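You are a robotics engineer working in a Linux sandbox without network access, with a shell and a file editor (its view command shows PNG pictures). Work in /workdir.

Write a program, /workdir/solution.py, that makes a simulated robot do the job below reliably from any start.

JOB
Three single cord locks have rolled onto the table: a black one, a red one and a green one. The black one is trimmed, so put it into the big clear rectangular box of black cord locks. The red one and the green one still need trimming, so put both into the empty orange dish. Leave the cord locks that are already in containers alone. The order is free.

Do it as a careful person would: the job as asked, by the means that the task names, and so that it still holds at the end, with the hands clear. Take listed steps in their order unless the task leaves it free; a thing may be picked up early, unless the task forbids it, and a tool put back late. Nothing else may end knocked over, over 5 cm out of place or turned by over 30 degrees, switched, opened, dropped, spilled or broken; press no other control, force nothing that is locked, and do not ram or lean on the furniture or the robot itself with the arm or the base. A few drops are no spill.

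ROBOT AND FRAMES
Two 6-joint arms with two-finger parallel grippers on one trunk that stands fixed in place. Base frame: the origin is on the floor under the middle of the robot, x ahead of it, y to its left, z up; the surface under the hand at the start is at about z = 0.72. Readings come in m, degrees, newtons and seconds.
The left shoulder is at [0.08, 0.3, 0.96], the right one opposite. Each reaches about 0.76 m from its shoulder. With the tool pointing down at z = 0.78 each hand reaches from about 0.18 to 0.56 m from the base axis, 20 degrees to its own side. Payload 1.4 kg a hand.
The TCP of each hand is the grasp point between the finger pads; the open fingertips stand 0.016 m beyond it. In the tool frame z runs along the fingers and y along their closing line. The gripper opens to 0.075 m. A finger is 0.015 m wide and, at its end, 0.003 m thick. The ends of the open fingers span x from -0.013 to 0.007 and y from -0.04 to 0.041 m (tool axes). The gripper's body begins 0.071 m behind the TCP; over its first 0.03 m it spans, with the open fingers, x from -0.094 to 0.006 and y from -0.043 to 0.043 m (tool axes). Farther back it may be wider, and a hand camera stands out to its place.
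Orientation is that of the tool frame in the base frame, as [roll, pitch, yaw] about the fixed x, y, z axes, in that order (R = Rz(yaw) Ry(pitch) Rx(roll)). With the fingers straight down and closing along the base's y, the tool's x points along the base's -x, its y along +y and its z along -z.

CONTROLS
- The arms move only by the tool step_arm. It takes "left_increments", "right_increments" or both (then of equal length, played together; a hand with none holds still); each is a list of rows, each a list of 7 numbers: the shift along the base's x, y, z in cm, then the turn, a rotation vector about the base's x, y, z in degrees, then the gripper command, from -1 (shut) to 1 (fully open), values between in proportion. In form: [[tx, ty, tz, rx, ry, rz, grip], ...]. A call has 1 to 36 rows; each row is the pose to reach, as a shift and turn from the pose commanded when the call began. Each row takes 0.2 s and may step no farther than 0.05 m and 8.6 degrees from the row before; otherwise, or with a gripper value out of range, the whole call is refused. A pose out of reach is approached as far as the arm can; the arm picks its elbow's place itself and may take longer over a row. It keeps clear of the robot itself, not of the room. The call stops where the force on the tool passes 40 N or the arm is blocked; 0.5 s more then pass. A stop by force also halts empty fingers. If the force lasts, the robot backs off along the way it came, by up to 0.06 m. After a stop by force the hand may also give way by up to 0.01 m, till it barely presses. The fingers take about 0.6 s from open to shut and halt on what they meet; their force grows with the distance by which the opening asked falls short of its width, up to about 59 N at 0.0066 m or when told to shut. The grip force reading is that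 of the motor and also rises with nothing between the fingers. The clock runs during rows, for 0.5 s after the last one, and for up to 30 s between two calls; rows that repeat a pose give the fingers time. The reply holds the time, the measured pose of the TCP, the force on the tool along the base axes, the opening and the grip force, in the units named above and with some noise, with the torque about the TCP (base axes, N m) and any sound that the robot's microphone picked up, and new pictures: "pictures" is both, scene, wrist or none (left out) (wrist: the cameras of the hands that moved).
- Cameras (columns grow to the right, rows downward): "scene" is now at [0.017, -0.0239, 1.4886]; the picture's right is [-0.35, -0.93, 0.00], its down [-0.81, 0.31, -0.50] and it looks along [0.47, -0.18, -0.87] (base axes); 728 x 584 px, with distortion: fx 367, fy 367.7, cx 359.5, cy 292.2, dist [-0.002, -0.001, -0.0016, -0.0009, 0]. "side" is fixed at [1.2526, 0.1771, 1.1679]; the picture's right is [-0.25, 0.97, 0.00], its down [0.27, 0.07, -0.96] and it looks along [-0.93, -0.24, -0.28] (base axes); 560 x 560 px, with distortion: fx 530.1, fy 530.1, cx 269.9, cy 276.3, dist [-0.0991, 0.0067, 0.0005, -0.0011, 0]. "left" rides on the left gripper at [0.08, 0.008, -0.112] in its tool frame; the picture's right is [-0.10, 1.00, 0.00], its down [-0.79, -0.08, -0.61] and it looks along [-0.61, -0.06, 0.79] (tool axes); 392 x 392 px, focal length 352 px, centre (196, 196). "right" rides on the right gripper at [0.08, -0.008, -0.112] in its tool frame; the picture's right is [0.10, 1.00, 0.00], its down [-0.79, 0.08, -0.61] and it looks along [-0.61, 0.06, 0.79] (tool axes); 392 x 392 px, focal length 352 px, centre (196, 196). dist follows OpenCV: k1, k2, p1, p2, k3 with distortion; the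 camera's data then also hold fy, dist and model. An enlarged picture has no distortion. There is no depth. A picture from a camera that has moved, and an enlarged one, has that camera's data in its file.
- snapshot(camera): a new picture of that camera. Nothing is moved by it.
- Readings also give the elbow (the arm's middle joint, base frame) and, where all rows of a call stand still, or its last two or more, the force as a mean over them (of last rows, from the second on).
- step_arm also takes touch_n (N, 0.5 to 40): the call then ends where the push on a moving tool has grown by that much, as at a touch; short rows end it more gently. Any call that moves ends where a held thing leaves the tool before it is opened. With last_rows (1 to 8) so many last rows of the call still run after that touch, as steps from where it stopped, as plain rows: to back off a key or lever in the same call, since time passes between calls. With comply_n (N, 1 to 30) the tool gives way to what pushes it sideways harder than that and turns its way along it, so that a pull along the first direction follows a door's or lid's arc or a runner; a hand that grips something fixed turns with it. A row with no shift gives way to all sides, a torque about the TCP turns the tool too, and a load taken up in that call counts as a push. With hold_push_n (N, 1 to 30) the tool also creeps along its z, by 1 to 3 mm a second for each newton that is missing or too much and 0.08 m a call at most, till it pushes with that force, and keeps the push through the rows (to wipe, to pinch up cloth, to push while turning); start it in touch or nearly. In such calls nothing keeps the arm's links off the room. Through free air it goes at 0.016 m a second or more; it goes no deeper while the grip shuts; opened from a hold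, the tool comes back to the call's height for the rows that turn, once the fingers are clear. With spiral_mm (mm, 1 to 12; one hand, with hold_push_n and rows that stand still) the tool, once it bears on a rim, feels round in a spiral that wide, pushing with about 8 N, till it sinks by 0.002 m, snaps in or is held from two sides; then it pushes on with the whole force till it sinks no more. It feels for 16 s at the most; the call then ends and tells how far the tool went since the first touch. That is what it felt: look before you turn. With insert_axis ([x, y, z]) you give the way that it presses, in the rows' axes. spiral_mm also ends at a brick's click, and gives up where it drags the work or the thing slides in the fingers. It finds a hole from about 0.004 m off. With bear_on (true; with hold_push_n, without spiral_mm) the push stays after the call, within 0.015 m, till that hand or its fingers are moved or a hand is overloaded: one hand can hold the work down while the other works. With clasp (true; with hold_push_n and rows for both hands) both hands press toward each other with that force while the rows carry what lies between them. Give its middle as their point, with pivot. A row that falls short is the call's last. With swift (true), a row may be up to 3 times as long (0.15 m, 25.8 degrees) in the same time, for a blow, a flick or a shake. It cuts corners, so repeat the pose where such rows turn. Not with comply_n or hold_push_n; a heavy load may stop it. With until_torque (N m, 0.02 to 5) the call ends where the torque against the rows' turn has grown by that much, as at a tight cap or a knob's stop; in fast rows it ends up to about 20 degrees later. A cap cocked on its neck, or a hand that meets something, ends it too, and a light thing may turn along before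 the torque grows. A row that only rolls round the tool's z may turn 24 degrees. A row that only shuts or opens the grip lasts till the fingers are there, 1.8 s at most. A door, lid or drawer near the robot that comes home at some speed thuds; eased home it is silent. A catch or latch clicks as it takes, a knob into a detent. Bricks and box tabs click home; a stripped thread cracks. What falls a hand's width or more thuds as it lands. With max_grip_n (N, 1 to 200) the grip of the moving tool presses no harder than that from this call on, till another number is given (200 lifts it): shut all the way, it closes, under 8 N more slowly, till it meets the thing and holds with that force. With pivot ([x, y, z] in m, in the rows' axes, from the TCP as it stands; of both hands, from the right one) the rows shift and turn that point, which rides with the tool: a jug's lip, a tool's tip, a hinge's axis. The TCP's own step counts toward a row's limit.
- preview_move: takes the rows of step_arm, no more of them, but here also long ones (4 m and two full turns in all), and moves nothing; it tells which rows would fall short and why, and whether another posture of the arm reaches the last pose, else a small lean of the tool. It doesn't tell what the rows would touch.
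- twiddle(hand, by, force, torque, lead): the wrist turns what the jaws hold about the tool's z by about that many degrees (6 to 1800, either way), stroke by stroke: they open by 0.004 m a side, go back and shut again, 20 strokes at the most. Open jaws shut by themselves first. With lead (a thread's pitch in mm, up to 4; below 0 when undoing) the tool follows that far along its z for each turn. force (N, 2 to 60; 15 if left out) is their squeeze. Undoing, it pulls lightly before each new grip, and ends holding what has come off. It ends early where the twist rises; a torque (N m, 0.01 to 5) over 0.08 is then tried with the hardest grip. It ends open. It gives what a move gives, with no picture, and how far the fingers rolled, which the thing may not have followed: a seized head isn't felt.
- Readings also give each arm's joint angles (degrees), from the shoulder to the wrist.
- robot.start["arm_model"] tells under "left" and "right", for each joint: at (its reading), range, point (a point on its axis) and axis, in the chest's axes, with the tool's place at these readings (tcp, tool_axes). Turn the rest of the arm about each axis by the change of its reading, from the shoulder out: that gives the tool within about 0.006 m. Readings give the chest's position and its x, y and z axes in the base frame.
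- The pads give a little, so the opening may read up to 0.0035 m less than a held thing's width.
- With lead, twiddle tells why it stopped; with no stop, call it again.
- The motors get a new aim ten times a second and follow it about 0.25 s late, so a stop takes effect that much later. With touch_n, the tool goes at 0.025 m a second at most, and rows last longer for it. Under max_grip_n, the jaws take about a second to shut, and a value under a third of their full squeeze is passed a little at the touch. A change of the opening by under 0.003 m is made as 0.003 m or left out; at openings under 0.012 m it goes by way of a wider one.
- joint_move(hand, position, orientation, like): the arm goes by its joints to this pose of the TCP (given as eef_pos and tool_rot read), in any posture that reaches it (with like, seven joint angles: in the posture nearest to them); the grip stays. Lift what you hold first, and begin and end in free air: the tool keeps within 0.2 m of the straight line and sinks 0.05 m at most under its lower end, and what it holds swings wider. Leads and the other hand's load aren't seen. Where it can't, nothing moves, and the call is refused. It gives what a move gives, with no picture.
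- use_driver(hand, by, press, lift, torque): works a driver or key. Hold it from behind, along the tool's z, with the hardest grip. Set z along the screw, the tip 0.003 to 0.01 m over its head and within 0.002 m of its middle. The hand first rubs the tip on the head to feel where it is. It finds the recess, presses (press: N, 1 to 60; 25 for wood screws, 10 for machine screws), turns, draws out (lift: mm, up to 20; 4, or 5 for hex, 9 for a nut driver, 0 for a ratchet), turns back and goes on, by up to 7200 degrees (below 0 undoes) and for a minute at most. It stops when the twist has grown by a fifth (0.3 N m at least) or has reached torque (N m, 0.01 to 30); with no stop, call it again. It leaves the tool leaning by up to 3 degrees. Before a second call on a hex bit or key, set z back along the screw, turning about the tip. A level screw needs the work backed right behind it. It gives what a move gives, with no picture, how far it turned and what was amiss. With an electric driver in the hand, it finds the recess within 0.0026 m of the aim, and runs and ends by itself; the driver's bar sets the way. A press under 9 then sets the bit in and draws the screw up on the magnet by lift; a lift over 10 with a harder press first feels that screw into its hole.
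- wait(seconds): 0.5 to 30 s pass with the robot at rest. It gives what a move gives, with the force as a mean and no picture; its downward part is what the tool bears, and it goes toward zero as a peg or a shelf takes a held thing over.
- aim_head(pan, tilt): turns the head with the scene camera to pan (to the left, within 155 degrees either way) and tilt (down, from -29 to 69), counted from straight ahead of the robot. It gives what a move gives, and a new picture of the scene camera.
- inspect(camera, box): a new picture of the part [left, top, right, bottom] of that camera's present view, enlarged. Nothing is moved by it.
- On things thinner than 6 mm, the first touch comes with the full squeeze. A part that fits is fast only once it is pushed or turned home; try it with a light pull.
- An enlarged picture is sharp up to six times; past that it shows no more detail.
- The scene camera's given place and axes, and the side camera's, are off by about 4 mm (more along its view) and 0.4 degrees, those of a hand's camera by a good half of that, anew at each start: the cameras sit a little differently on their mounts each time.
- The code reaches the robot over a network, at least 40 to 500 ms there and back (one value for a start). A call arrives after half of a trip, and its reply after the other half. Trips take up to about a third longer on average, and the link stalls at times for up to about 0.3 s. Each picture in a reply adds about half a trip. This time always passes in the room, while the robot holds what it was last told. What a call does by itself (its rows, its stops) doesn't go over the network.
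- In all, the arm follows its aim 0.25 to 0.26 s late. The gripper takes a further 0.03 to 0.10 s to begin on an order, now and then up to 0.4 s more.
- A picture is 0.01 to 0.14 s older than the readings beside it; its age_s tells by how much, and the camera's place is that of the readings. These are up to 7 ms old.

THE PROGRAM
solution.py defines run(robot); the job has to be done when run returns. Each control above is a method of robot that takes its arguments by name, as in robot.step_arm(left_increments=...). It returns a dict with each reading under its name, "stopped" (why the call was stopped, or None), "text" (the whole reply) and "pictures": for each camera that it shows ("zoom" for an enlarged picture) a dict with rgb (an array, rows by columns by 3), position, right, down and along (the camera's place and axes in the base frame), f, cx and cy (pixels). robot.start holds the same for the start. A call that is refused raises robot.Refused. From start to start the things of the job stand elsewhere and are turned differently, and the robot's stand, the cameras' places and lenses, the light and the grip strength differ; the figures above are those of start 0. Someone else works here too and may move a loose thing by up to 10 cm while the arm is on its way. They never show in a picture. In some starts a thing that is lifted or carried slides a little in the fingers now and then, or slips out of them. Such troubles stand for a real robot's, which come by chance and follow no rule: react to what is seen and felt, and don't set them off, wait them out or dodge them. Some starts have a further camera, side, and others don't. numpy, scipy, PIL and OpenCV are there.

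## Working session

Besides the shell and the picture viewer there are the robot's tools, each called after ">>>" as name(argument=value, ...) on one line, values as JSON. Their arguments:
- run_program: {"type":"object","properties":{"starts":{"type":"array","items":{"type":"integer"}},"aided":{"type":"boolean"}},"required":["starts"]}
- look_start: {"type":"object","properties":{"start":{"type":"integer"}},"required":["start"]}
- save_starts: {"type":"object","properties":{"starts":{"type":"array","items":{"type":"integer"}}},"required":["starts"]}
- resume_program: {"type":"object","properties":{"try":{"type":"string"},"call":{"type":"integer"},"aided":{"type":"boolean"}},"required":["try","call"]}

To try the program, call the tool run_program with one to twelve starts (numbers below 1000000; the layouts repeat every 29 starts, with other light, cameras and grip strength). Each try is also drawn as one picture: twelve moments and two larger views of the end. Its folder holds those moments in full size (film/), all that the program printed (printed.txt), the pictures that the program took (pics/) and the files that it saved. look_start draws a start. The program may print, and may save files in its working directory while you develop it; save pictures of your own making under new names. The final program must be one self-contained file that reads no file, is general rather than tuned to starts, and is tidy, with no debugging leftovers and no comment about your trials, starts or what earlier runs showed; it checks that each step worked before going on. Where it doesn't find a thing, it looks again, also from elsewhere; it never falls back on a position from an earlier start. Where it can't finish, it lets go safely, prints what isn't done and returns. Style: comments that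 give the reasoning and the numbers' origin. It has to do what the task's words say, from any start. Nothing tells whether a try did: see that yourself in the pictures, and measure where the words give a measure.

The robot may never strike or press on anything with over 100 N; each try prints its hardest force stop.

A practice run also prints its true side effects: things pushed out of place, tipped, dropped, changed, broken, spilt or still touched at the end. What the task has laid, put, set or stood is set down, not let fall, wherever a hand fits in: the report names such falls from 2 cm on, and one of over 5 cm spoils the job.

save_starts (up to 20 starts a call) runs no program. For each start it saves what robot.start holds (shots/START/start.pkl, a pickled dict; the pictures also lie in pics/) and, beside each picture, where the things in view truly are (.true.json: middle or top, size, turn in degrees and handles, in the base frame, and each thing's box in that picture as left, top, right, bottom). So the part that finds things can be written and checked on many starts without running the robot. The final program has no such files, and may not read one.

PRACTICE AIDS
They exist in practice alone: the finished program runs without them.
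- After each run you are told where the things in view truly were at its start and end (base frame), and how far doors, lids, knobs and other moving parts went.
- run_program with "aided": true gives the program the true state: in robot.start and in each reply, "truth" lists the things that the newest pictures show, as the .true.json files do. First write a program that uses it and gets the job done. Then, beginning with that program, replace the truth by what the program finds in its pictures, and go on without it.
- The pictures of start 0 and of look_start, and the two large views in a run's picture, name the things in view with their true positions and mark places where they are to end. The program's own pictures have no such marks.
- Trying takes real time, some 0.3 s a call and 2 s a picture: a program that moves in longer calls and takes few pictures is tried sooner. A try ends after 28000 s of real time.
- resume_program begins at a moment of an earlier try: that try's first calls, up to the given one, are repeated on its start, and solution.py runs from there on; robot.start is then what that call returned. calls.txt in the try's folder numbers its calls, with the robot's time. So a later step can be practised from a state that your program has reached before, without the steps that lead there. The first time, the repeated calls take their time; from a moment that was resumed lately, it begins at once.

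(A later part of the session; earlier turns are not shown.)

```bash
cd /workdir && cat src/f_job.py src/z_dev.py
```

```text
# ------------------------------------------------------------------------ job

HEAD_AIMS = ((-5, 57), (20, 50), (-30, 50))  # pan, tilt: the usual one takes in the whole table
ROUNDS = 14  # four are needed when nothing goes amiss


class Job:
    def __init__(self, robot):
        self.robot = robot
        self.arms = [Arm(robot, side) for side in SIDE]
        self.head = self.head_aim = self.room = None
        self.stood = []  # x, y of all that was seen standing on the table
        self.open = set(COLOURS)  # the locks that are not known to be in place
        self.approach = None  # the arm and the lock of a grasp that has not succeeded
        self.failures = []  # side, colour and azimuth of each grasp that did not work
        self.relays = 0  # how often the black lock was laid down for the other arm
        self.last_over_box = False  # the black lock was lost where it could only fall into the box

    # Looking

    def aim_head(self, aim):
        if aim != self.head_aim:
            self.head = self.robot.aim_head(pan=aim[0], tilt=aim[1])["pictures"]["scene"]
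            self.head_aim = aim

    def head_zoom(self, points, margin):
        return enlarge(self.robot, "scene", self.head, self.head["rgb"].shape, points, margin)

    def overview(self):
        (x0, y0), (x1, y1) = TABLE_AREA
        return self.head_zoom(at_height([[x0, y0], [x0, y1], [x1, y0], [x1, y1]], TABLE), 0.0)

    def find_locks(self, pic, zoom, wanted, by_head):
        """Add the wanted locks to the room: each dark spot of a wide picture gets a close look."""
        room = self.room
        for colour in sorted(wanted - {lock.colour for lock in room.locks}):
            spots = [xy for xy in loose_spots(pic, colour) if self.may_be_loose(pic, xy)]
            log("  spots", colour, [xy * 1000 for xy in spots])  # DEV
            for xy in spots[:5]:
                guess = room.resting(xy)
                close = zoom(guess[None], 0.05)
                middle = find_lock(close, guess, LOCK_R, colour)
                if middle is None:
                    continue
                # Its size tells whether it lies at the table's height.
                sight = middle - close["position"]
                scale = (guess[2] - close["position"][2]) / sight[2]
                log("  close", colour, scale)  # DEV
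                if abs(scale - 1) < 0.13:
                    pos = close["position"] + scale * sight
                    room.locks.append(Lock(colour, pos, plunger_azimuth(close, middle, colour), by_head))
                    break

    def may_be_loose(self, pic, xy):
        """Within an arm's reach, and not one of the heap in the box."""
        on_heap = xy + (pic["position"][:2] - xy) * (HEAP - TABLE) / (pic["position"][2] - TABLE)
        in_box = self.room.box.outside(np.array([xy, on_heap])).min() < -BOX_RIM
        return not in_box and min(np.linalg.norm(xy - turret(side)[:2]) for side in SIDE) < 0.76

    def survey(self):
        """Find dish, box and locks afresh, with the arms out of the way."""
        dish = box = None
        for aim in HEAD_AIMS:
            self.aim_head(aim)
            pic = self.overview()
            dish = find_dish(pic) if dish is None else dish
            box = box or find_box(pic)
            if dish is not None and box:
                break
        else:
            raise Setback("the dish or the box is not to be seen")
        self.room = room = Room(dish, box, [])
        self.stood += [*box.corners(0.02), *(dish + DISH_FLOOR_R * circle(12))]
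        room.table = ConvexHull(self.stood)
        wanted = self.open | {"red", "green"}
        # In the wide picture a lock hardly stands out from the dish.
        for view in (self.head_zoom(at_height([dish], TABLE), DISH_R), pic):
            self.find_locks(view, self.head_zoom, wanted, True)
        for aim in HEAD_AIMS[::-1]:
            if len(room.locks) < len(wanted):
                self.aim_head(aim)
                self.find_locks(self.overview(), self.head_zoom, wanted, True)
        self.aim_head(HEAD_AIMS[0])
        self.drop_false_sightings()
        for arm in self.arms:
            if len(room.locks) < len(wanted):
                self.search_from_hand(arm, wanted)
        self.stood += [lock.pos[:2] for lock in room.locks]
        room.table = ConvexHull(self.stood)
        placed = {lock.colour for lock in room.locks if lock.colour != "black" and room.in_dish(lock.pos)}
        self.open = wanted - placed
        if self.last_over_box and all(lock.colour != "black" for lock in room.locks):
            self.open.discard("black")
        log("survey dish", dish * 1000, "box", box.centre * 1000, np.degrees(np.arctan2(*box.axes[0, ::-1])), [(l.colour, l.pos * 1000, l.plunger) for l in room.locks], self.open)  # DEV

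    def containers_moved(self):
        """Someone else may shift the dish or the box while a hand is on its way."""
        room, pic = self.room, self.overview()
        dish, box = find_dish(pic), find_box(pic, room.box)
        log("  now dish", None if dish is None else (dish - room.dish) * 1000, "box", box and (box.centre - room.box.centre) * 1000)  # DEV
        moved = False
        if dish is not None and np.linalg.norm(dish - room.dish) > 0.012:
            for lock in room.locks:
                if room.in_dish(lock.pos):
                    lock.pos = lock.pos + at_height(dish - room.dish, 0)
            room.dish, moved = dish, True
        if box and abs(box.outside(room.box.corners())).max() > 0.012:
            room.box, moved = box, True
        return moved

    def search_from_hand(self, arm, wanted):
        """Look down from a hand, for locks that a rim hides from the head."""
        for inward in (0, 25, 50):
            azimuth = -SIDE[arm.side] * inward
            pos = turret(arm.side) + 0.3 * in_plane(np.radians(azimuth), 0.0)
            travel(arm, self.room, (pos, attitude(azimuth, -10, 0)[0]))
            pic = self.robot.inspect(camera=arm.side, box=[0, 0, arm.size[1], arm.size[0]])["pictures"]["zoom"]
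            self.find_locks(arm.camera(pic), arm.zoom, wanted, False)
            if len(self.room.locks) == len(wanted):
                break
        self.park(arm)

    def sight(self, arm, lock, expected, reach):
        """The lock in tool axes, from the hand's camera; the view also calibrates the arm."""
        pos, rot = arm.pose
        tips = pos + np.array([[0, -arm.gap / 2, TIP], [0, arm.gap / 2, TIP]]) @ rot.T
        pic = arm.zoom(np.vstack([tips, expected + reach * circle(8) @ rot.T[:2]]), 0.016)
        arm.check_mount(pic)
        found = find_lock(arm.camera(pic), expected, reach, lock.colour)
        if found is not None and reach < 0.02:  # the range is as good as the ball is large
            closer = fit_ball(arm.zoom(found[None], 0.014), found)
            found = found if closer is None else closer
        log("  sight", lock.colour, None if found is None else (found - expected) * 1000)  # DEV
        if found is None or np.linalg.norm(found - expected) > 1.5 * reach:
            raise Setback(f"the {lock.colour} lock is no longer where it was")
        pos, rot = arm.pose
        in_tool = (found - pos) @ rot
        if lock.by_head:
            arm.sightings.setdefault(lock, []).append((arm.reading, in_tool - arm.mount_error))
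            arm.calibrate()
            # Either the arm was off, or someone has moved the lock: only the head can tell.
            if np.linalg.norm(found - expected) > 0.012:
                if find_lock(self.head_zoom(lock.pos[None], 0.05), lock.pos, 0.005, lock.colour) is None:
                    raise Doubt(f"the {lock.colour} lock may have been moved")
        log("  in tool", in_tool * 1000, "grip", grip_points(rot) * 1000, "errors", np.degrees(arm.errors[:6]), arm.errors[6:] * 1000, "resid", (arm.pose[0] + arm.pose[1] @ in_tool - lock.pos) * 1000)  # DEV
        return in_tool

    def drop_false_sightings(self):
        """Views of a lock that was moved during an approach would spoil the calibration."""
        if self.approach:
            arm, old = self.approach
            if all(np.linalg.norm(lock.pos - old.pos) > 0.004 for lock in self.room.locks):
                arm.sightings.pop(old, None)
                arm.calibrate()
        self.approach = None

    # Moving

    def park(self, arm):
        """High and turned outward, where the arm hides nothing from the head."""
        azimuth = 28 * SIDE[arm.side]
        pos = at_height(turret(arm.side) + 0.33 * in_plane(np.radians(azimuth), 0.0), TABLE + 0.2)
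        goal = (pos, attitude(azimuth, 0, 0)[0])
        if np.linalg.norm(arm.pose[0] - pos) < 0.04:
            return
        if self.room:
            travel(arm, self.room, goal)
        else:
            raised = (at_height(arm.pose[0], pos[2]), arm.pose[1])
            arm.follow(np.vstack([arm.line(arm.pose, raised), arm.line(raised, goal)]), 0.025)

    def hover(self, arm, lock):
        """Plan a grasp and go to where its approach begins, unless the hand is about there."""
        grasp = plan_grasp(arm, self.room, lock, self.failures)
        log(" grasp", arm.side, show(arm, self.room, grasp, lock))  # DEV
        if grasp.pos is None:
            raise Setback(f"no room or reach to grasp the {lock.colour} lock")
        goal = arm.at_ease(grasp.pos - BACK_OFF * grasp.rot[:, 2], grasp.rot)
        if np.linalg.norm(arm.pose[0] - goal[0]) > 0.04 or dot(arm.pose[1], goal[1]).sum() < 2.9:  # 18 degrees
            travel(arm, self.room, goal)
        return grasp

    def pick(self, arm, lock):
        """Take a lock; gives the grasp and the lock's place in tool axes."""
        self.approach = (arm, lock)
        arm.set_gap(OPEN_GAP)
        self.hover(arm, lock)
        in_tool = self.sight(arm, lock, lock.pos, 0.05)
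        target = arm.pose[0] + arm.pose[1] @ in_tool
        if not lock.by_head:
            lock.pos = target
        self.containers_moved()
        grasp = self.hover(arm, lock)  # anew, now that the arm's true reach is known
        arm.go(target + 0.028 * UP - grasp.rot @ grip_points(grasp.rot), grasp.rot)
        in_tool = self.sight(arm, lock, target, 0.018)
        pos, rot = arm.pose
        target = pos + rot @ in_tool
        arm.creep(grip_points(rot), target + 0.014 * UP, 0.003)
        touched = False
        for tries_left in (3, 2, 1, 0):
            in_tool = self.sight(arm, lock, target, 0.012)
            pos, rot = arm.pose
            target, grip = pos + rot @ in_tool, grip_points(rot)
            miss = rot @ (in_tool - grip)
            log("  miss", miss * 1000, touched)  # DEV
            # At the ball's height the pads reach 5 mm or more to either side.
            if np.linalg.norm(miss[:2]) < 0.0027 and miss[2] > (-0.0025 if touched else -0.0015):
                break
            if not tries_left:
                if np.linalg.norm(miss) > 0.0045:  # the pads' edges would flip it away
                    raise Setback(f"the fingers do not get round the {lock.colour} lock")
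                break
            touched = arm.lower(grip, target, 0.0015)
        arm.set_gap(0.0, sink=max(-miss[2], 0))
        if not arm.holds:
            raise Setback(f"the fingers missed the {lock.colour} lock")
        self.approach = None
        return Plan(0.0, pos, rot, target), in_tool * [1, 0, 1]

    def carry(self, arm, lock, plan, above):
        """Bring the held lock to that height above its place."""
        travel(arm, self.room, arm.at_ease(plan.pos + above * UP, plan.rot), lock, carrying=True)
        if not arm.holds:
            raise Setback(f"the {lock.colour} lock slipped out")

    def set_down(self, arm, plan, grip):
        """Lower the lock from above its place till it bears, and let go."""
        arm.lower(grip, plan.spot, 0.004)
        pos, rot = arm.pose
        log("  down by", (pos + rot @ grip - plan.spot) * 1000)  # DEV
        if (pos + rot @ grip - plan.spot)[2] > 0.015:
            raise Setback("the hand met something on its way down")
        arm.set_gap(RELEASE_GAP)

    def to_dish(self, arm, lock, grasp, grip):
        self.containers_moved()
        for _ in range(3):
            plan = plan_dish(arm, self.room, lock, grasp, grip)
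            log(" dish", show(arm, self.room, plan, lock))  # DEV
            if plan.pos is None:
                raise Setback("no room or reach in the dish")
            self.carry(arm, lock, plan, 0.05)
            if not self.containers_moved():
                return self.set_down(arm, plan, grip)
        raise Setback("the dish does not stay put")

    def to_box(self, arm, lock, grasp, grip):
        self.containers_moved()
        for _ in range(3):
            plan = plan_box(arm, self.room, grip)
            log(" box", show(arm, self.room, plan, lock, RELEASE_GAP))  # DEV
            if plan.pos is None:
                raise Setback("no room or reach in the box")
            try:
                self.carry(arm, lock, plan, BOX_TOP + 0.035 - plan.spot[2])
            finally:
                self.last_over_box = self.room.box.outside(arm.pose[0]) < 0
            if not self.containers_moved():
                arm.go(plan.pos + 0.035 * UP, plan.rot)
                self.set_down(arm, plan, grip)
                return self.open.discard("black")
        raise Setback("the box does not stay put")

    def to_table(self, arm, lock, grasp, grip):
        self.containers_moved()
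        taker = self.arms[1 - self.arms.index(arm)]
        plan = plan_relay(arm, taker, self.room, lock, grasp, grip)
        log(" relay", show(arm, self.room, plan, lock))  # DEV
        if plan.pos is None:
            raise Setback("no free spot that both arms reach")
        self.carry(arm, lock, plan, 0.03)
        self.set_down(arm, plan, grip)
        self.relays += 1

    # Deciding

    def options(self, lock, grasps):
        """Each way to take a lock on toward its place, as (cost, arm, delivery)."""
        room = self.room
        if lock.colour == "black":
            nominal = grip_points(attitude(0, 20, 0)[0])
            boxes = [plan_box(arm, room, nominal).cost for arm in self.arms]
        for i, (arm, grasp) in enumerate(zip(self.arms, grasps)):
            if grasp.pos is None:
                continue
            grip = grip_points(grasp.rot)
            if lock.colour != "black":
                yield grasp.cost + plan_dish(arm, room, lock, grasp, grip).cost, arm, self.to_dish
                continue
            yield grasp.cost + boxes[i], arm, self.to_box
            if boxes[1 - i] < boxes[i]:
                relay = plan_relay(arm, self.arms[1 - i], room, lock, grasp, grip)
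                yield grasp.cost + relay.cost + boxes[1 - i] + 4 * self.relays, arm, self.to_table

    def choose(self):
        """The lock that is easiest to grasp comes next: each one gone leaves more room for the rest."""
        waiting = [(lock, [plan_grasp(arm, self.room, lock, self.failures) for arm in self.arms])
                   for lock in self.room.locks if lock.colour in self.open]
        for lock, grasps in sorted(waiting, key=lambda entry: cheapest(entry[1]).cost):
            options = sorted(self.options(lock, grasps), key=lambda option: option[0])
            log("options", lock.colour, [(round(float(c), 1), a.side, d.__name__) for c, a, d in options])  # DEV
            if options and np.isfinite(options[0][0]):
                return lock, *options[0][1:]
        raise Setback("no lock is both seen and within reach")

    def move_one(self):
        lock, arm, deliver = self.choose()
        try:
            grasp, grip = self.pick(arm, lock)
        except Setback as setback:
            if not isinstance(setback, Doubt):
                self.failures.append((arm.side, lock.colour, azimuth_of(arm.pose[1])))
            raise
        try:
            deliver(arm, lock, grasp, grip)
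        except Setback:
            if arm.holds:
                self.carry(arm, lock, grasp, 0.03)
                self.set_down(arm, grasp, grip)
            raise

    def clear_hands(self):
        for arm in self.arms:
            if arm.holds:
                arm.lower(TIP * UP, at_height(arm.pose[0] + TIP * arm.pose[1][:, 2], TABLE), 0.01)
            if arm.grip < -0.9:
                arm.set_gap(RELEASE_GAP)
            self.park(arm)


def run(robot):
    job = Job(robot)
    for rounds_left in range(ROUNDS, -1, -1):
        try:
            job.clear_hands()
            job.survey()
            if not job.open or not rounds_left:
                break
            job.move_one()
        except (Setback, robot.Refused) as setback:
            print("Setback:", setback)
    if job.open:
        print("Not done: the", " and the ".join(sorted(job.open)), "cord lock could not be put in place.")
    else:
        print("Done: the black cord lock is in the box, the red and the green one are in the dish.")


import sys, pickle, time, traceback
np.set_printoptions(suppress=True, linewidth=220, precision=1, floatmode='fixed')
def log(*a):
    print(*[str(x).replace('array(','').replace(')','').replace('np.float64(','') for x in a], flush=True)
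def show(arm, room, plan, lock, gap=OPEN_GAP):
    if plan.pos is None: return 'none'
    i = np.abs(ATTITUDES - plan.rot).sum((1, 2)).argmin()
    q, b = arm.joints(plan.pos, plan.rot)
    return 'cost %.1f spot %s az %.0f lean %.0f incl %.0f beyond %.1f clear %.1f q %s' % (plan.cost, plan.spot * 1000, AZIMUTH[i], LEAN[i], INCLINE[i], b * 1000, 1000 * room.clearance(arm, q[None], gap, lock)[0], np.degrees(q).round())
_run = run
ROUNDS = 8
def run(robot):
    out = sys.stdout
    sys.stdout = open('out.txt', 'w')
    try:
        _run(robot)
    except Exception:
        traceback.print_exc(file=sys.stdout)
    sys.stdout.flush(); sys.stdout = out
    print(''.join(l for l in open('out.txt') if l.startswith(('Setback', 'Done', 'Not done', 'Traceback')))[-400:])
```

>>> run_program(starts=[58,59,61,62,63,64])

```text
start 58: the program ran to its end; ended at 362 s after 206 calls; force stops 0; side effects: none; picture: runs/037_start58/film.png
truly, at the start (base frame, m): cord lock middle [0.6, -0.021, 0.726], turned -114.0 degrees; storage box middle [0.673, -0.232, 0.788], turned -7.0 degrees; cord lock middle [0.518, -0.004, 0.726], turned 30.0 degrees; plastic dish middle [0.331, 0.017, 0.739], turned -81.0 degrees; cord lock middle [0.577, 0.087, 0.726], turned -91.0 degrees; power bank plug middle [0.377, 0.306, 0.548], turned 136.0 degrees; power lead middle [0.451, 0.261, 0.547]; record key middle [0.512, 0.267, 0.561], slid to -0.0 (shut 0.0, open 0.001); power bank middle [0.424, 0.371, 0.54], turned 136.0 degrees; carrying loop middle [0.44, 0.3, 0.535]; recorder fan middle [0.54, 0.284, 0.553], turned to 0.0 degrees (shut 0.0, open 360.0); recorder plug middle [0.543, 0.24, 0.55], turned 156.0 degrees; data recorder middle [0.548, 0.283, 0.54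], turned 156.0 degrees; kitchen scale middle [0.595, -0.615, 0.729], turned -90.0 degrees; kitchen scale tare button middle [0.509, -0.67, 0.739], slid to -0.0 (shut 0.0, open 0.002); camera lead middle [0.573, 0.354, 0.506]
truly, at the end (base frame, m): cord lock middle [0.652, -0.237, 0.762], turned -79.0 degrees; storage box middle [0.673, -0.232, 0.788], turned -7.0 degrees; cord lock middle [0.318, 0.029, 0.73], turned -36.0 degrees; plastic dish middle [0.331, 0.017, 0.739], turned -81.0 degrees; cord lock middle [0.332, -0.003, 0.73], turned -113.0 degrees; kitchen scale tare button middle [0.509, -0.67, 0.739], slid to -0.0 (shut 0.0, open 0.002); kitchen scale middle [0.595, -0.615, 0.729], turned -90.0 degrees; power bank middle [0.424, 0.371, 0.54], turned 136.0 degrees; power bank plug middle [0.377, 0.306, 0.548], turned 136.0 degrees; sanding block middle [0.55, -0.765, 0.735], turned -178.0 degrees; carrying loop middle [0.44, 0.3, 0.535]; power lead middle [0.451, 0.261, 0.547]; record key middle [0.512, 0.267, 0.561], slid to -0.0 (shut 0.0, open 0.001); recorder fan middle [0.54, 0.284, 0.553], turned to 0.0 degrees (shut 0.0, open 360.0)
truly, parts that move: record key slides from 0 (shut) to 1 (open) mm: -0 at the start, -0 to -0 on the way, -0 at the end; recorder fan turns from 0 (shut) to 360 (open) degrees: 0 at the start, 0 to 0 on the way, 0 at the end; kitchen scale tare button slides from 0 (shut) to 2 (open) mm: -0 at the start, -0 to -0 on the way, -0 at the end; red cord lock plunger slides from 0 (shut) to 3 (open) mm: -0 at the start, -0 to -0 on the way, -0 at the end; green cord lock plunger slides from 0 (shut) to 3 (open) mm: -0 at the start, -0 to -0 on the way, -0 at the end; black cord lock plunger slides from 0 (shut) to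 3 (open) mm: -0 at the start, -0 to -0 on the way, -0 at the end
Done: the black cord lock is in the box, the red and the green one are in the dish.

start 59: the program ran to its end; ended at 254 s after 184 calls; force stops 0; side effects: none; picture: runs/037_start59/film.png
truly, at the start (base frame, m): cord lock middle [0.658, 0.189, 0.726], turned -170.0 degrees; storage box middle [0.74, -0.105, 0.788], turned -174.0 degrees; cord lock middle [0.569, 0.212, 0.726], turned -62.0 degrees; plastic dish middle [0.381, -0.083, 0.739], turned -7.0 degrees; cord lock middle [0.459, 0.152, 0.726], turned -134.0 degrees; green cord lock plunger middle [0.454, 0.147, 0.726], slid to -0.0 (shut 0.0, open 0.003); black cord lock plunger middle [0.651, 0.188, 0.726], slid to -0.0 (shut 0.0, open 0.003); power bank key middle [0.369, 0.394, 0.561], slid to -0.0 (shut 0.0, open 0.001); power lead middle [0.451, 0.311, 0.547]; power bank plug middle [0.377, 0.356, 0.548], turned 136.0 degrees; record key middle [0.512, 0.317, 0.561], slid to -0.0 (shut 0.0, open 0.001); carrying loop middle [0.44, 0.35, 0.535]; kitchen scale middle [0.595, -0.565, 0.729], turned -90.0 degrees; recorder fan middle [0.54, 0.334, 0.553], turned to -0.0 degrees (shut 0.0, open 360.0); recorder plug middle [0.543, 0.29, 0.55], turned 156.0 degrees; power bank middle [0.424, 0.421, 0.54], turned 136.0 degrees
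truly, at the end (base frame, m): cord lock middle [0.718, -0.08, 0.759], turned -105.0 degrees; storage box middle [0.74, -0.105, 0.788], turned -174.0 degrees; cord lock middle [0.38, -0.056, 0.73], turned -111.0 degrees; plastic dish middle [0.385, -0.083, 0.739], turned -7.0 degrees; cord lock middle [0.366, -0.096, 0.73], turned -135.0 degrees; kitchen scale tare button middle [0.509, -0.62, 0.739], slid to -0.0 (shut 0.0, open 0.002); kitchen scale middle [0.595, -0.565, 0.729], turned -90.0 degrees; power bank key middle [0.369, 0.394, 0.561], slid to -0.0 (shut 0.0, open 0.001); power bank plug middle [0.377, 0.356, 0.548], turned 136.0 degrees; power bank middle [0.424, 0.421, 0.54], turned 136.0 degrees; sanding block middle [0.55, -0.715, 0.735], turned -178.0 degrees; green cord lock plunger middle [0.361, -0.101, 0.73], slid to -0.0 (shut 0.0, open 0.003); carrying loop middle [0.44, 0.35, 0.535]; power lead middle [0.451, 0.311, 0.547]; record key middle [0.512, 0.317, 0.561], slid to -0.0 (shut 0.0, open 0.001); red cord lock plunger middle [0.378, -0.063, 0.73], slid to -0.0 (shut 0.0, open 0.003)
truly, parts that move: green cord lock plunger slides from 0 (shut) to 3 (open) mm: -0 at the start, -0 to -0 on the way, -0 at the end; black cord lock plunger slides from 0 (shut) to 3 (open) mm: -0 at the start, -0 to -0 on the way, -0 at the end; power bank key slides from 0 (shut) to 1 (open) mm: -0 at the start, -0 to -0 on the way, -0 at the end; record key slides from 0 (shut) to 1 (open) mm: -0 at the start, -0 to -0 on the way, -0 at the end; recorder fan turns from 0 (shut) to 360 (open) degrees: -0 at the start, -0 to -0 on the way, -0 at the end; kitchen scale tare button slides from 0 (shut) to 2 (open) mm: -0 at the start, -0 to -0 on the way, -0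 at the end; red cord lock plunger slides from 0 (shut) to 3 (open) mm: -0 at the start, -0 to -0 on the way, -0 at the end
Done: the black cord lock is in the box, the red and the green one are in the dish.

start 61: the program ran to its end; ended at 270 s after 185 calls; force stops 0; side effects: none; picture: runs/037_start61/film.png
truly, at the start (base frame, m): cord lock middle [0.57, 0.072, 0.726], turned 149.0 degrees; storage box middle [0.662, -0.284, 0.788], turned -97.0 degrees; cord lock middle [0.561, 0.031, 0.726], turned -4.0 degrees; plastic dish middle [0.311, -0.042, 0.739], turned -47.0 degrees; cord lock middle [0.548, -0.001, 0.726], turned 112.0 degrees; power bank plug middle [0.377, 0.306, 0.548], turned 136.0 degrees; power lead middle [0.451, 0.261, 0.547]; record key middle [0.512, 0.267, 0.561], slid to -0.0 (shut 0.0, open 0.001); power bank middle [0.424, 0.371, 0.54], turned 136.0 degrees; carrying loop middle [0.44, 0.3, 0.535]; recorder fan middle [0.54, 0.284, 0.553], turned to 0.0 degrees (shut 0.0, open 360.0); recorder plug middle [0.543, 0.24, 0.55], turned 156.0 degrees; data recorder middle [0.548, 0.283, 0.54], turned 156.0 degrees; kitchen scale middle [0.595, -0.615, 0.729], turned -90.0 degrees; kitchen scale tare button middle [0.509, -0.67, 0.739], slid to -0.0 (shut 0.0, open 0.002); camera lead middle [0.573, 0.354, 0.506]
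truly, at the end (base frame, m): cord lock middle [0.675, -0.296, 0.761], turned -140.0 degrees; storage box middle [0.662, -0.284, 0.788], turned -97.0 degrees; cord lock middle [0.324, -0.051, 0.73], turned -26.0 degrees; plastic dish middle [0.311, -0.042, 0.739], turned -47.0 degrees; cord lock middle [0.312, -0.007, 0.732], turned 114.0 degrees; kitchen scale tare button middle [0.509, -0.67, 0.739], slid to -0.0 (shut 0.0, open 0.002); kitchen scale middle [0.595, -0.615, 0.729], turned -90.0 degrees; power bank middle [0.424, 0.371, 0.54], turned 136.0 degrees; power bank plug middle [0.377, 0.306, 0.548], turned 136.0 degrees; sanding block middle [0.55, -0.765, 0.735], turned -178.0 degrees; carrying loop middle [0.44, 0.3, 0.535]; power lead middle [0.451, 0.261, 0.547]; record key middle [0.512, 0.267, 0.561], slid to -0.0 (shut 0.0, open 0.001); red cord lock plunger middle [0.331, -0.054, 0.73], slid to -0.0 (shut 0.0, open 0.003); recorder fan middle [0.54, 0.284, 0.553], turned to 0.0 degrees (shut 0.0, open 360.0)
truly, parts that move: record key slides from 0 (shut) to 1 (open) mm: -0 at the start, -0 to -0 on the way, -0 at the end; recorder fan turns from 0 (shut) to 360 (open) degrees: 0 at the start, 0 to 0 on the way, 0 at the end; kitchen scale tare button slides from 0 (shut) to 2 (open) mm: -0 at the start, -0 to -0 on the way, -0 at the end; black cord lock plunger slides from 0 (shut) to 3 (open) mm: -0 at the start, -0 to -0 on the way, -0 at the end; red cord lock plunger slides from 0 (shut) to 3 (open) mm: -0 at the start, -0 to -0 on the way, -0 at the end; green cord lock plunger slides from 0 (shut) to 3 (open) mm: -0 at the start, -0 to -0 on the way, -0 at the end
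Done: the black cord lock is in the box, the red and the green one are in the dish.

start 62: the program ran to its end; ended at 254 s after 198 calls; force stops 0; side effects: none; picture: runs/037_start62/film.png
truly, at the start (base frame, m): cord lock middle [0.672, 0.07, 0.726], turned -169.0 degrees; storage box middle [0.634, -0.203, 0.788], turned -28.0 degrees; cord lock middle [0.509, 0.13, 0.726], turned 29.0 degrees; plastic dish middle [0.295, -0.022, 0.739], turned -80.0 degrees; cord lock middle [0.436, 0.036, 0.726], turned -33.0 degrees; red cord lock plunger middle [0.515, 0.134, 0.726], slid to -0.0 (shut 0.0, open 0.003); power bank plug middle [0.377, 0.356, 0.548], turned 136.0 degrees; power lead middle [0.451, 0.311, 0.547]; record key middle [0.512, 0.317, 0.561], slid to -0.0 (shut 0.0, open 0.001); carrying loop middle [0.44, 0.35, 0.535]; recorder fan middle [0.54, 0.334, 0.553], turned to 0.0 degrees (shut 0.0, open 360.0); kitchen scale middle [0.595, -0.565, 0.729], turned -90.0 degrees; recorder plug middle [0.543, 0.29, 0.55], turned 156.0 degrees; power bank middle [0.424, 0.421, 0.54], turned 136.0 degrees; data recorder middle [0.548, 0.333, 0.54], turned 156.0 degrees; camera lead middle [0.573, 0.404, 0.506]
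truly, at the end (base frame, m): cord lock middle [0.669, -0.232, 0.754], turned 122.0 degrees; storage box middle [0.634, -0.203, 0.788], turned -28.0 degrees; cord lock middle [0.273, -0.005, 0.73], turned -30.0 degrees; plastic dish middle [0.293, -0.024, 0.739], turned -80.0 degrees; cord lock middle [0.306, -0.034, 0.73], turned -58.0 degrees; kitchen scale middle [0.595, -0.565, 0.729], turned -90.0 degrees; sanding block middle [0.55, -0.715, 0.735], turned -178.0 degrees; power bank plug middle [0.377, 0.356, 0.548], turned 136.0 degrees; power bank middle [0.424, 0.421, 0.54], turned 136.0 degrees; carrying loop middle [0.44, 0.35, 0.535]; power lead middle [0.451, 0.311, 0.547]; record key middle [0.512, 0.317, 0.561], slid to -0.0 (shut 0.0, open 0.001); rubber stamp middle [0.525, -0.795, 0.759], turned -180.0 degrees; recorder fan middle [0.54, 0.334, 0.553], turned to 0.0 degrees (shut 0.0, open 360.0); data recorder middle [0.548, 0.333, 0.54], turned 156.0 degrees
truly, parts that move: red cord lock plunger slides from 0 (shut) to 3 (open) mm: -0 at the start, -0 to -0 on the way, -0 at the end; record key slides from 0 (shut) to 1 (open) mm: -0 at the start, -0 to -0 on the way, -0 at the end; recorder fan turns from 0 (shut) to 360 (open) degrees: 0 at the start, 0 to 0 on the way, 0 at the end; kitchen scale tare button slides from 0 (shut) to 2 (open) mm: -0 at the start, -0 to -0 on the way, -0 at the end; green cord lock plunger slides from 0 (shut) to 3 (open) mm: -0 at the start, -0 to -0 on the way, -0 at the end; black cord lock plunger slides from 0 (shut) to 3 (open) mm: -0 at the start, -0 to -0 on the way, -0 at the end
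Done: the black cord lock is in the box, the red and the green one are in the dish.

start 63: the program ran to its end; ended at 303 s after 187 calls; force stops 0; side effects: none; picture: runs/037_start63/film.png
truly, at the start (base frame, m): cord lock middle [0.587, 0.103, 0.726], turned 122.0 degrees; storage box middle [0.693, -0.192, 0.788], turned -174.0 degrees; cord lock middle [0.571, 0.031, 0.726], turned 97.0 degrees; plastic dish middle [0.351, -0.039, 0.739], turned -138.0 degrees; cord lock middle [0.518, 0.092, 0.726], turned -45.0 degrees; kitchen scale tare button middle [0.509, -0.57, 0.739], slid to -0.0 (shut 0.0, open 0.002); kitchen scale middle [0.595, -0.515, 0.729], turned -90.0 degrees; power lead middle [0.451, 0.361, 0.547]; record key middle [0.512, 0.367, 0.561], slid to -0.0 (shut 0.0, open 0.001); power bank plug middle [0.377, 0.406, 0.548], turned 136.0 degrees; carrying loop middle [0.44, 0.4, 0.535]; recorder plug middle [0.543, 0.34, 0.55], turned 156.0 degrees; recorder fan middle [0.54, 0.384, 0.553], turned to 0.0 degrees (shut 0.0, open 360.0); power bank middle [0.424, 0.471, 0.54], turned 136.0 degrees; data recorder middle [0.548, 0.383, 0.54], turned 156.0 degrees; sanding block middle [0.55, -0.665, 0.735], turned -178.0 degrees
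truly, at the end (base frame, m): cord lock middle [0.687, -0.163, 0.761], turned 101.0 degrees; storage box middle [0.693, -0.192, 0.788], turned -174.0 degrees; cord lock middle [0.35, -0.067, 0.73], turned 75.0 degrees; plastic dish middle [0.346, -0.039, 0.739], turned -139.0 degrees; cord lock middle [0.336, -0.03, 0.73], turned -68.0 degrees; kitchen scale tare button middle [0.509, -0.57, 0.739], slid to -0.0 (shut 0.0, open 0.002); kitchen scale middle [0.595, -0.515, 0.729], turned -90.0 degrees; sanding block middle [0.55, -0.665, 0.735], turned -178.0 degrees; power bank plug middle [0.377, 0.406, 0.548], turned 136.0 degrees; power bank middle [0.424, 0.471, 0.54], turned 136.0 degrees; rubber stamp middle [0.525, -0.745, 0.759], turned -180.0 degrees; power lead middle [0.451, 0.361, 0.547]; carrying loop middle [0.44, 0.4, 0.535]; record key middle [0.512, 0.367, 0.561], slid to -0.0 (shut 0.0, open 0.001); recorder fan middle [0.54, 0.384, 0.553], turned to 0.0 degrees (shut 0.0, open 360.0); red cord lock plunger middle [0.352, -0.06, 0.73], slid to -0.0 (shut 0.0, open 0.003)
truly, parts that move: kitchen scale tare button slides from 0 (shut) to 2 (open) mm: -0 at the start, -0 to -0 on the way, -0 at the end; record key slides from 0 (shut) to 1 (open) mm: -0 at the start, -0 to -0 on the way, -0 at the end; recorder fan turns from 0 (shut) to 360 (open) degrees: 0 at the start, 0 to 0 on the way, 0 at the end; green cord lock plunger slides from 0 (shut) to 3 (open) mm: -0 at the start, -0 to -0 on the way, -0 at the end; red cord lock plunger slides from 0 (shut) to 3 (open) mm: -0 at the start, -0 to -0 on the way, -0 at the end; black cord lock plunger slides from 0 (shut) to 3 (open) mm: -0 at the start, -0 to -0 on the way, -0 at the end
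Done: the black cord lock is in the box, the red and the green one are in the dish.

start 64: the program ran to its end; ended at 303 s after 193 calls; force stops 0; side effects: none; picture: runs/037_start64/film.png
truly, at the start (base frame, m): cord lock middle [0.614, 0.089, 0.726], turned -122.0 degrees; storage box middle [0.614, -0.121, 0.788], turned -78.0 degrees; cord lock middle [0.581, 0.19, 0.726], turned 50.0 degrees; plastic dish middle [0.294, -0.044, 0.739], turned 8.0 degrees; cord lock middle [0.406, 0.199, 0.726], turned 9.0 degrees; green cord lock plunger middle [0.413, 0.2, 0.726], slid to -0.0 (shut 0.0, open 0.003); red cord lock plunger middle [0.586, 0.196, 0.726], slid to -0.0 (shut 0.0, open 0.003); power bank key middle [0.369, 0.394, 0.561], slid to -0.0 (shut 0.0, open 0.001); power lead middle [0.451, 0.311, 0.547]; power bank plug middle [0.377, 0.356, 0.548], turned 136.0 degrees; record key middle [0.512, 0.317, 0.561], slid to -0.0 (shut 0.0, open 0.001); carrying loop middle [0.44, 0.35, 0.535]; recorder fan middle [0.54, 0.334, 0.553], turned to 0.0 degrees (shut 0.0, open 360.0); kitchen scale middle [0.595, -0.565, 0.729], turned -90.0 degrees; recorder plug middle [0.543, 0.29, 0.55], turned 156.0 degrees; power bank middle [0.424, 0.421, 0.54], turned 136.0 degrees
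truly, at the end (base frame, m): cord lock middle [0.604, -0.14, 0.761], turned -139.0 degrees; storage box middle [0.614, -0.121, 0.788], turned -78.0 degrees; cord lock middle [0.302, -0.066, 0.73], turned -28.0 degrees; plastic dish middle [0.288, -0.05, 0.739], turned 8.0 degrees; cord lock middle [0.271, -0.032, 0.73], turned -28.0 degrees; kitchen scale tare button middle [0.509, -0.62, 0.739], slid to -0.0 (shut 0.0, open 0.002); kitchen scale middle [0.595, -0.565, 0.729], turned -90.0 degrees; power bank key middle [0.369, 0.394, 0.561], slid to -0.0 (shut 0.0, open 0.001); power bank plug middle [0.377, 0.356, 0.548], turned 136.0 degrees; sanding block middle [0.55, -0.715, 0.735], turned -178.0 degrees; power bank middle [0.424, 0.421, 0.54], turned 136.0 degrees; carrying loop middle [0.44, 0.35, 0.535]; power lead middle [0.451, 0.311, 0.547]; record key middle [0.512, 0.317, 0.561], slid to -0.0 (shut 0.0, open 0.001); rubber stamp middle [0.525, -0.795, 0.759], turned -180.0 degrees; red cord lock plunger middle [0.308, -0.069, 0.73], slid to -0.0 (shut 0.0, open 0.003)
truly, parts that move: green cord lock plunger slides from 0 (shut) to 3 (open) mm: -0 at the start, -0 to -0 on the way, -0 at the end; red cord lock plunger slides from 0 (shut) to 3 (open) mm: -0 at the start, -0 to -0 on the way, -0 at the end; power bank key slides from 0 (shut) to 1 (open) mm: -0 at the start, -0 to -0 on the way, -0 at the end; record key slides from 0 (shut) to 1 (open) mm: -0 at the start, -0 to -0 on the way, -0 at the end; recorder fan turns from 0 (shut) to 360 (open) degrees: 0 at the start, 0 to 0 on the way, 0 at the end; kitchen scale tare button slides from 0 (shut) to 2 (open) mm: -0 at the start, -0 to -0 on the way, -0 at the end; black cord lock plunger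 slides from 0 (shut) to 3 (open) mm: -0 at the start, -0 to 1.3 on the way, -0 at the end
Done: the black cord lock is in the box, the red and the green one are in the dish.
```

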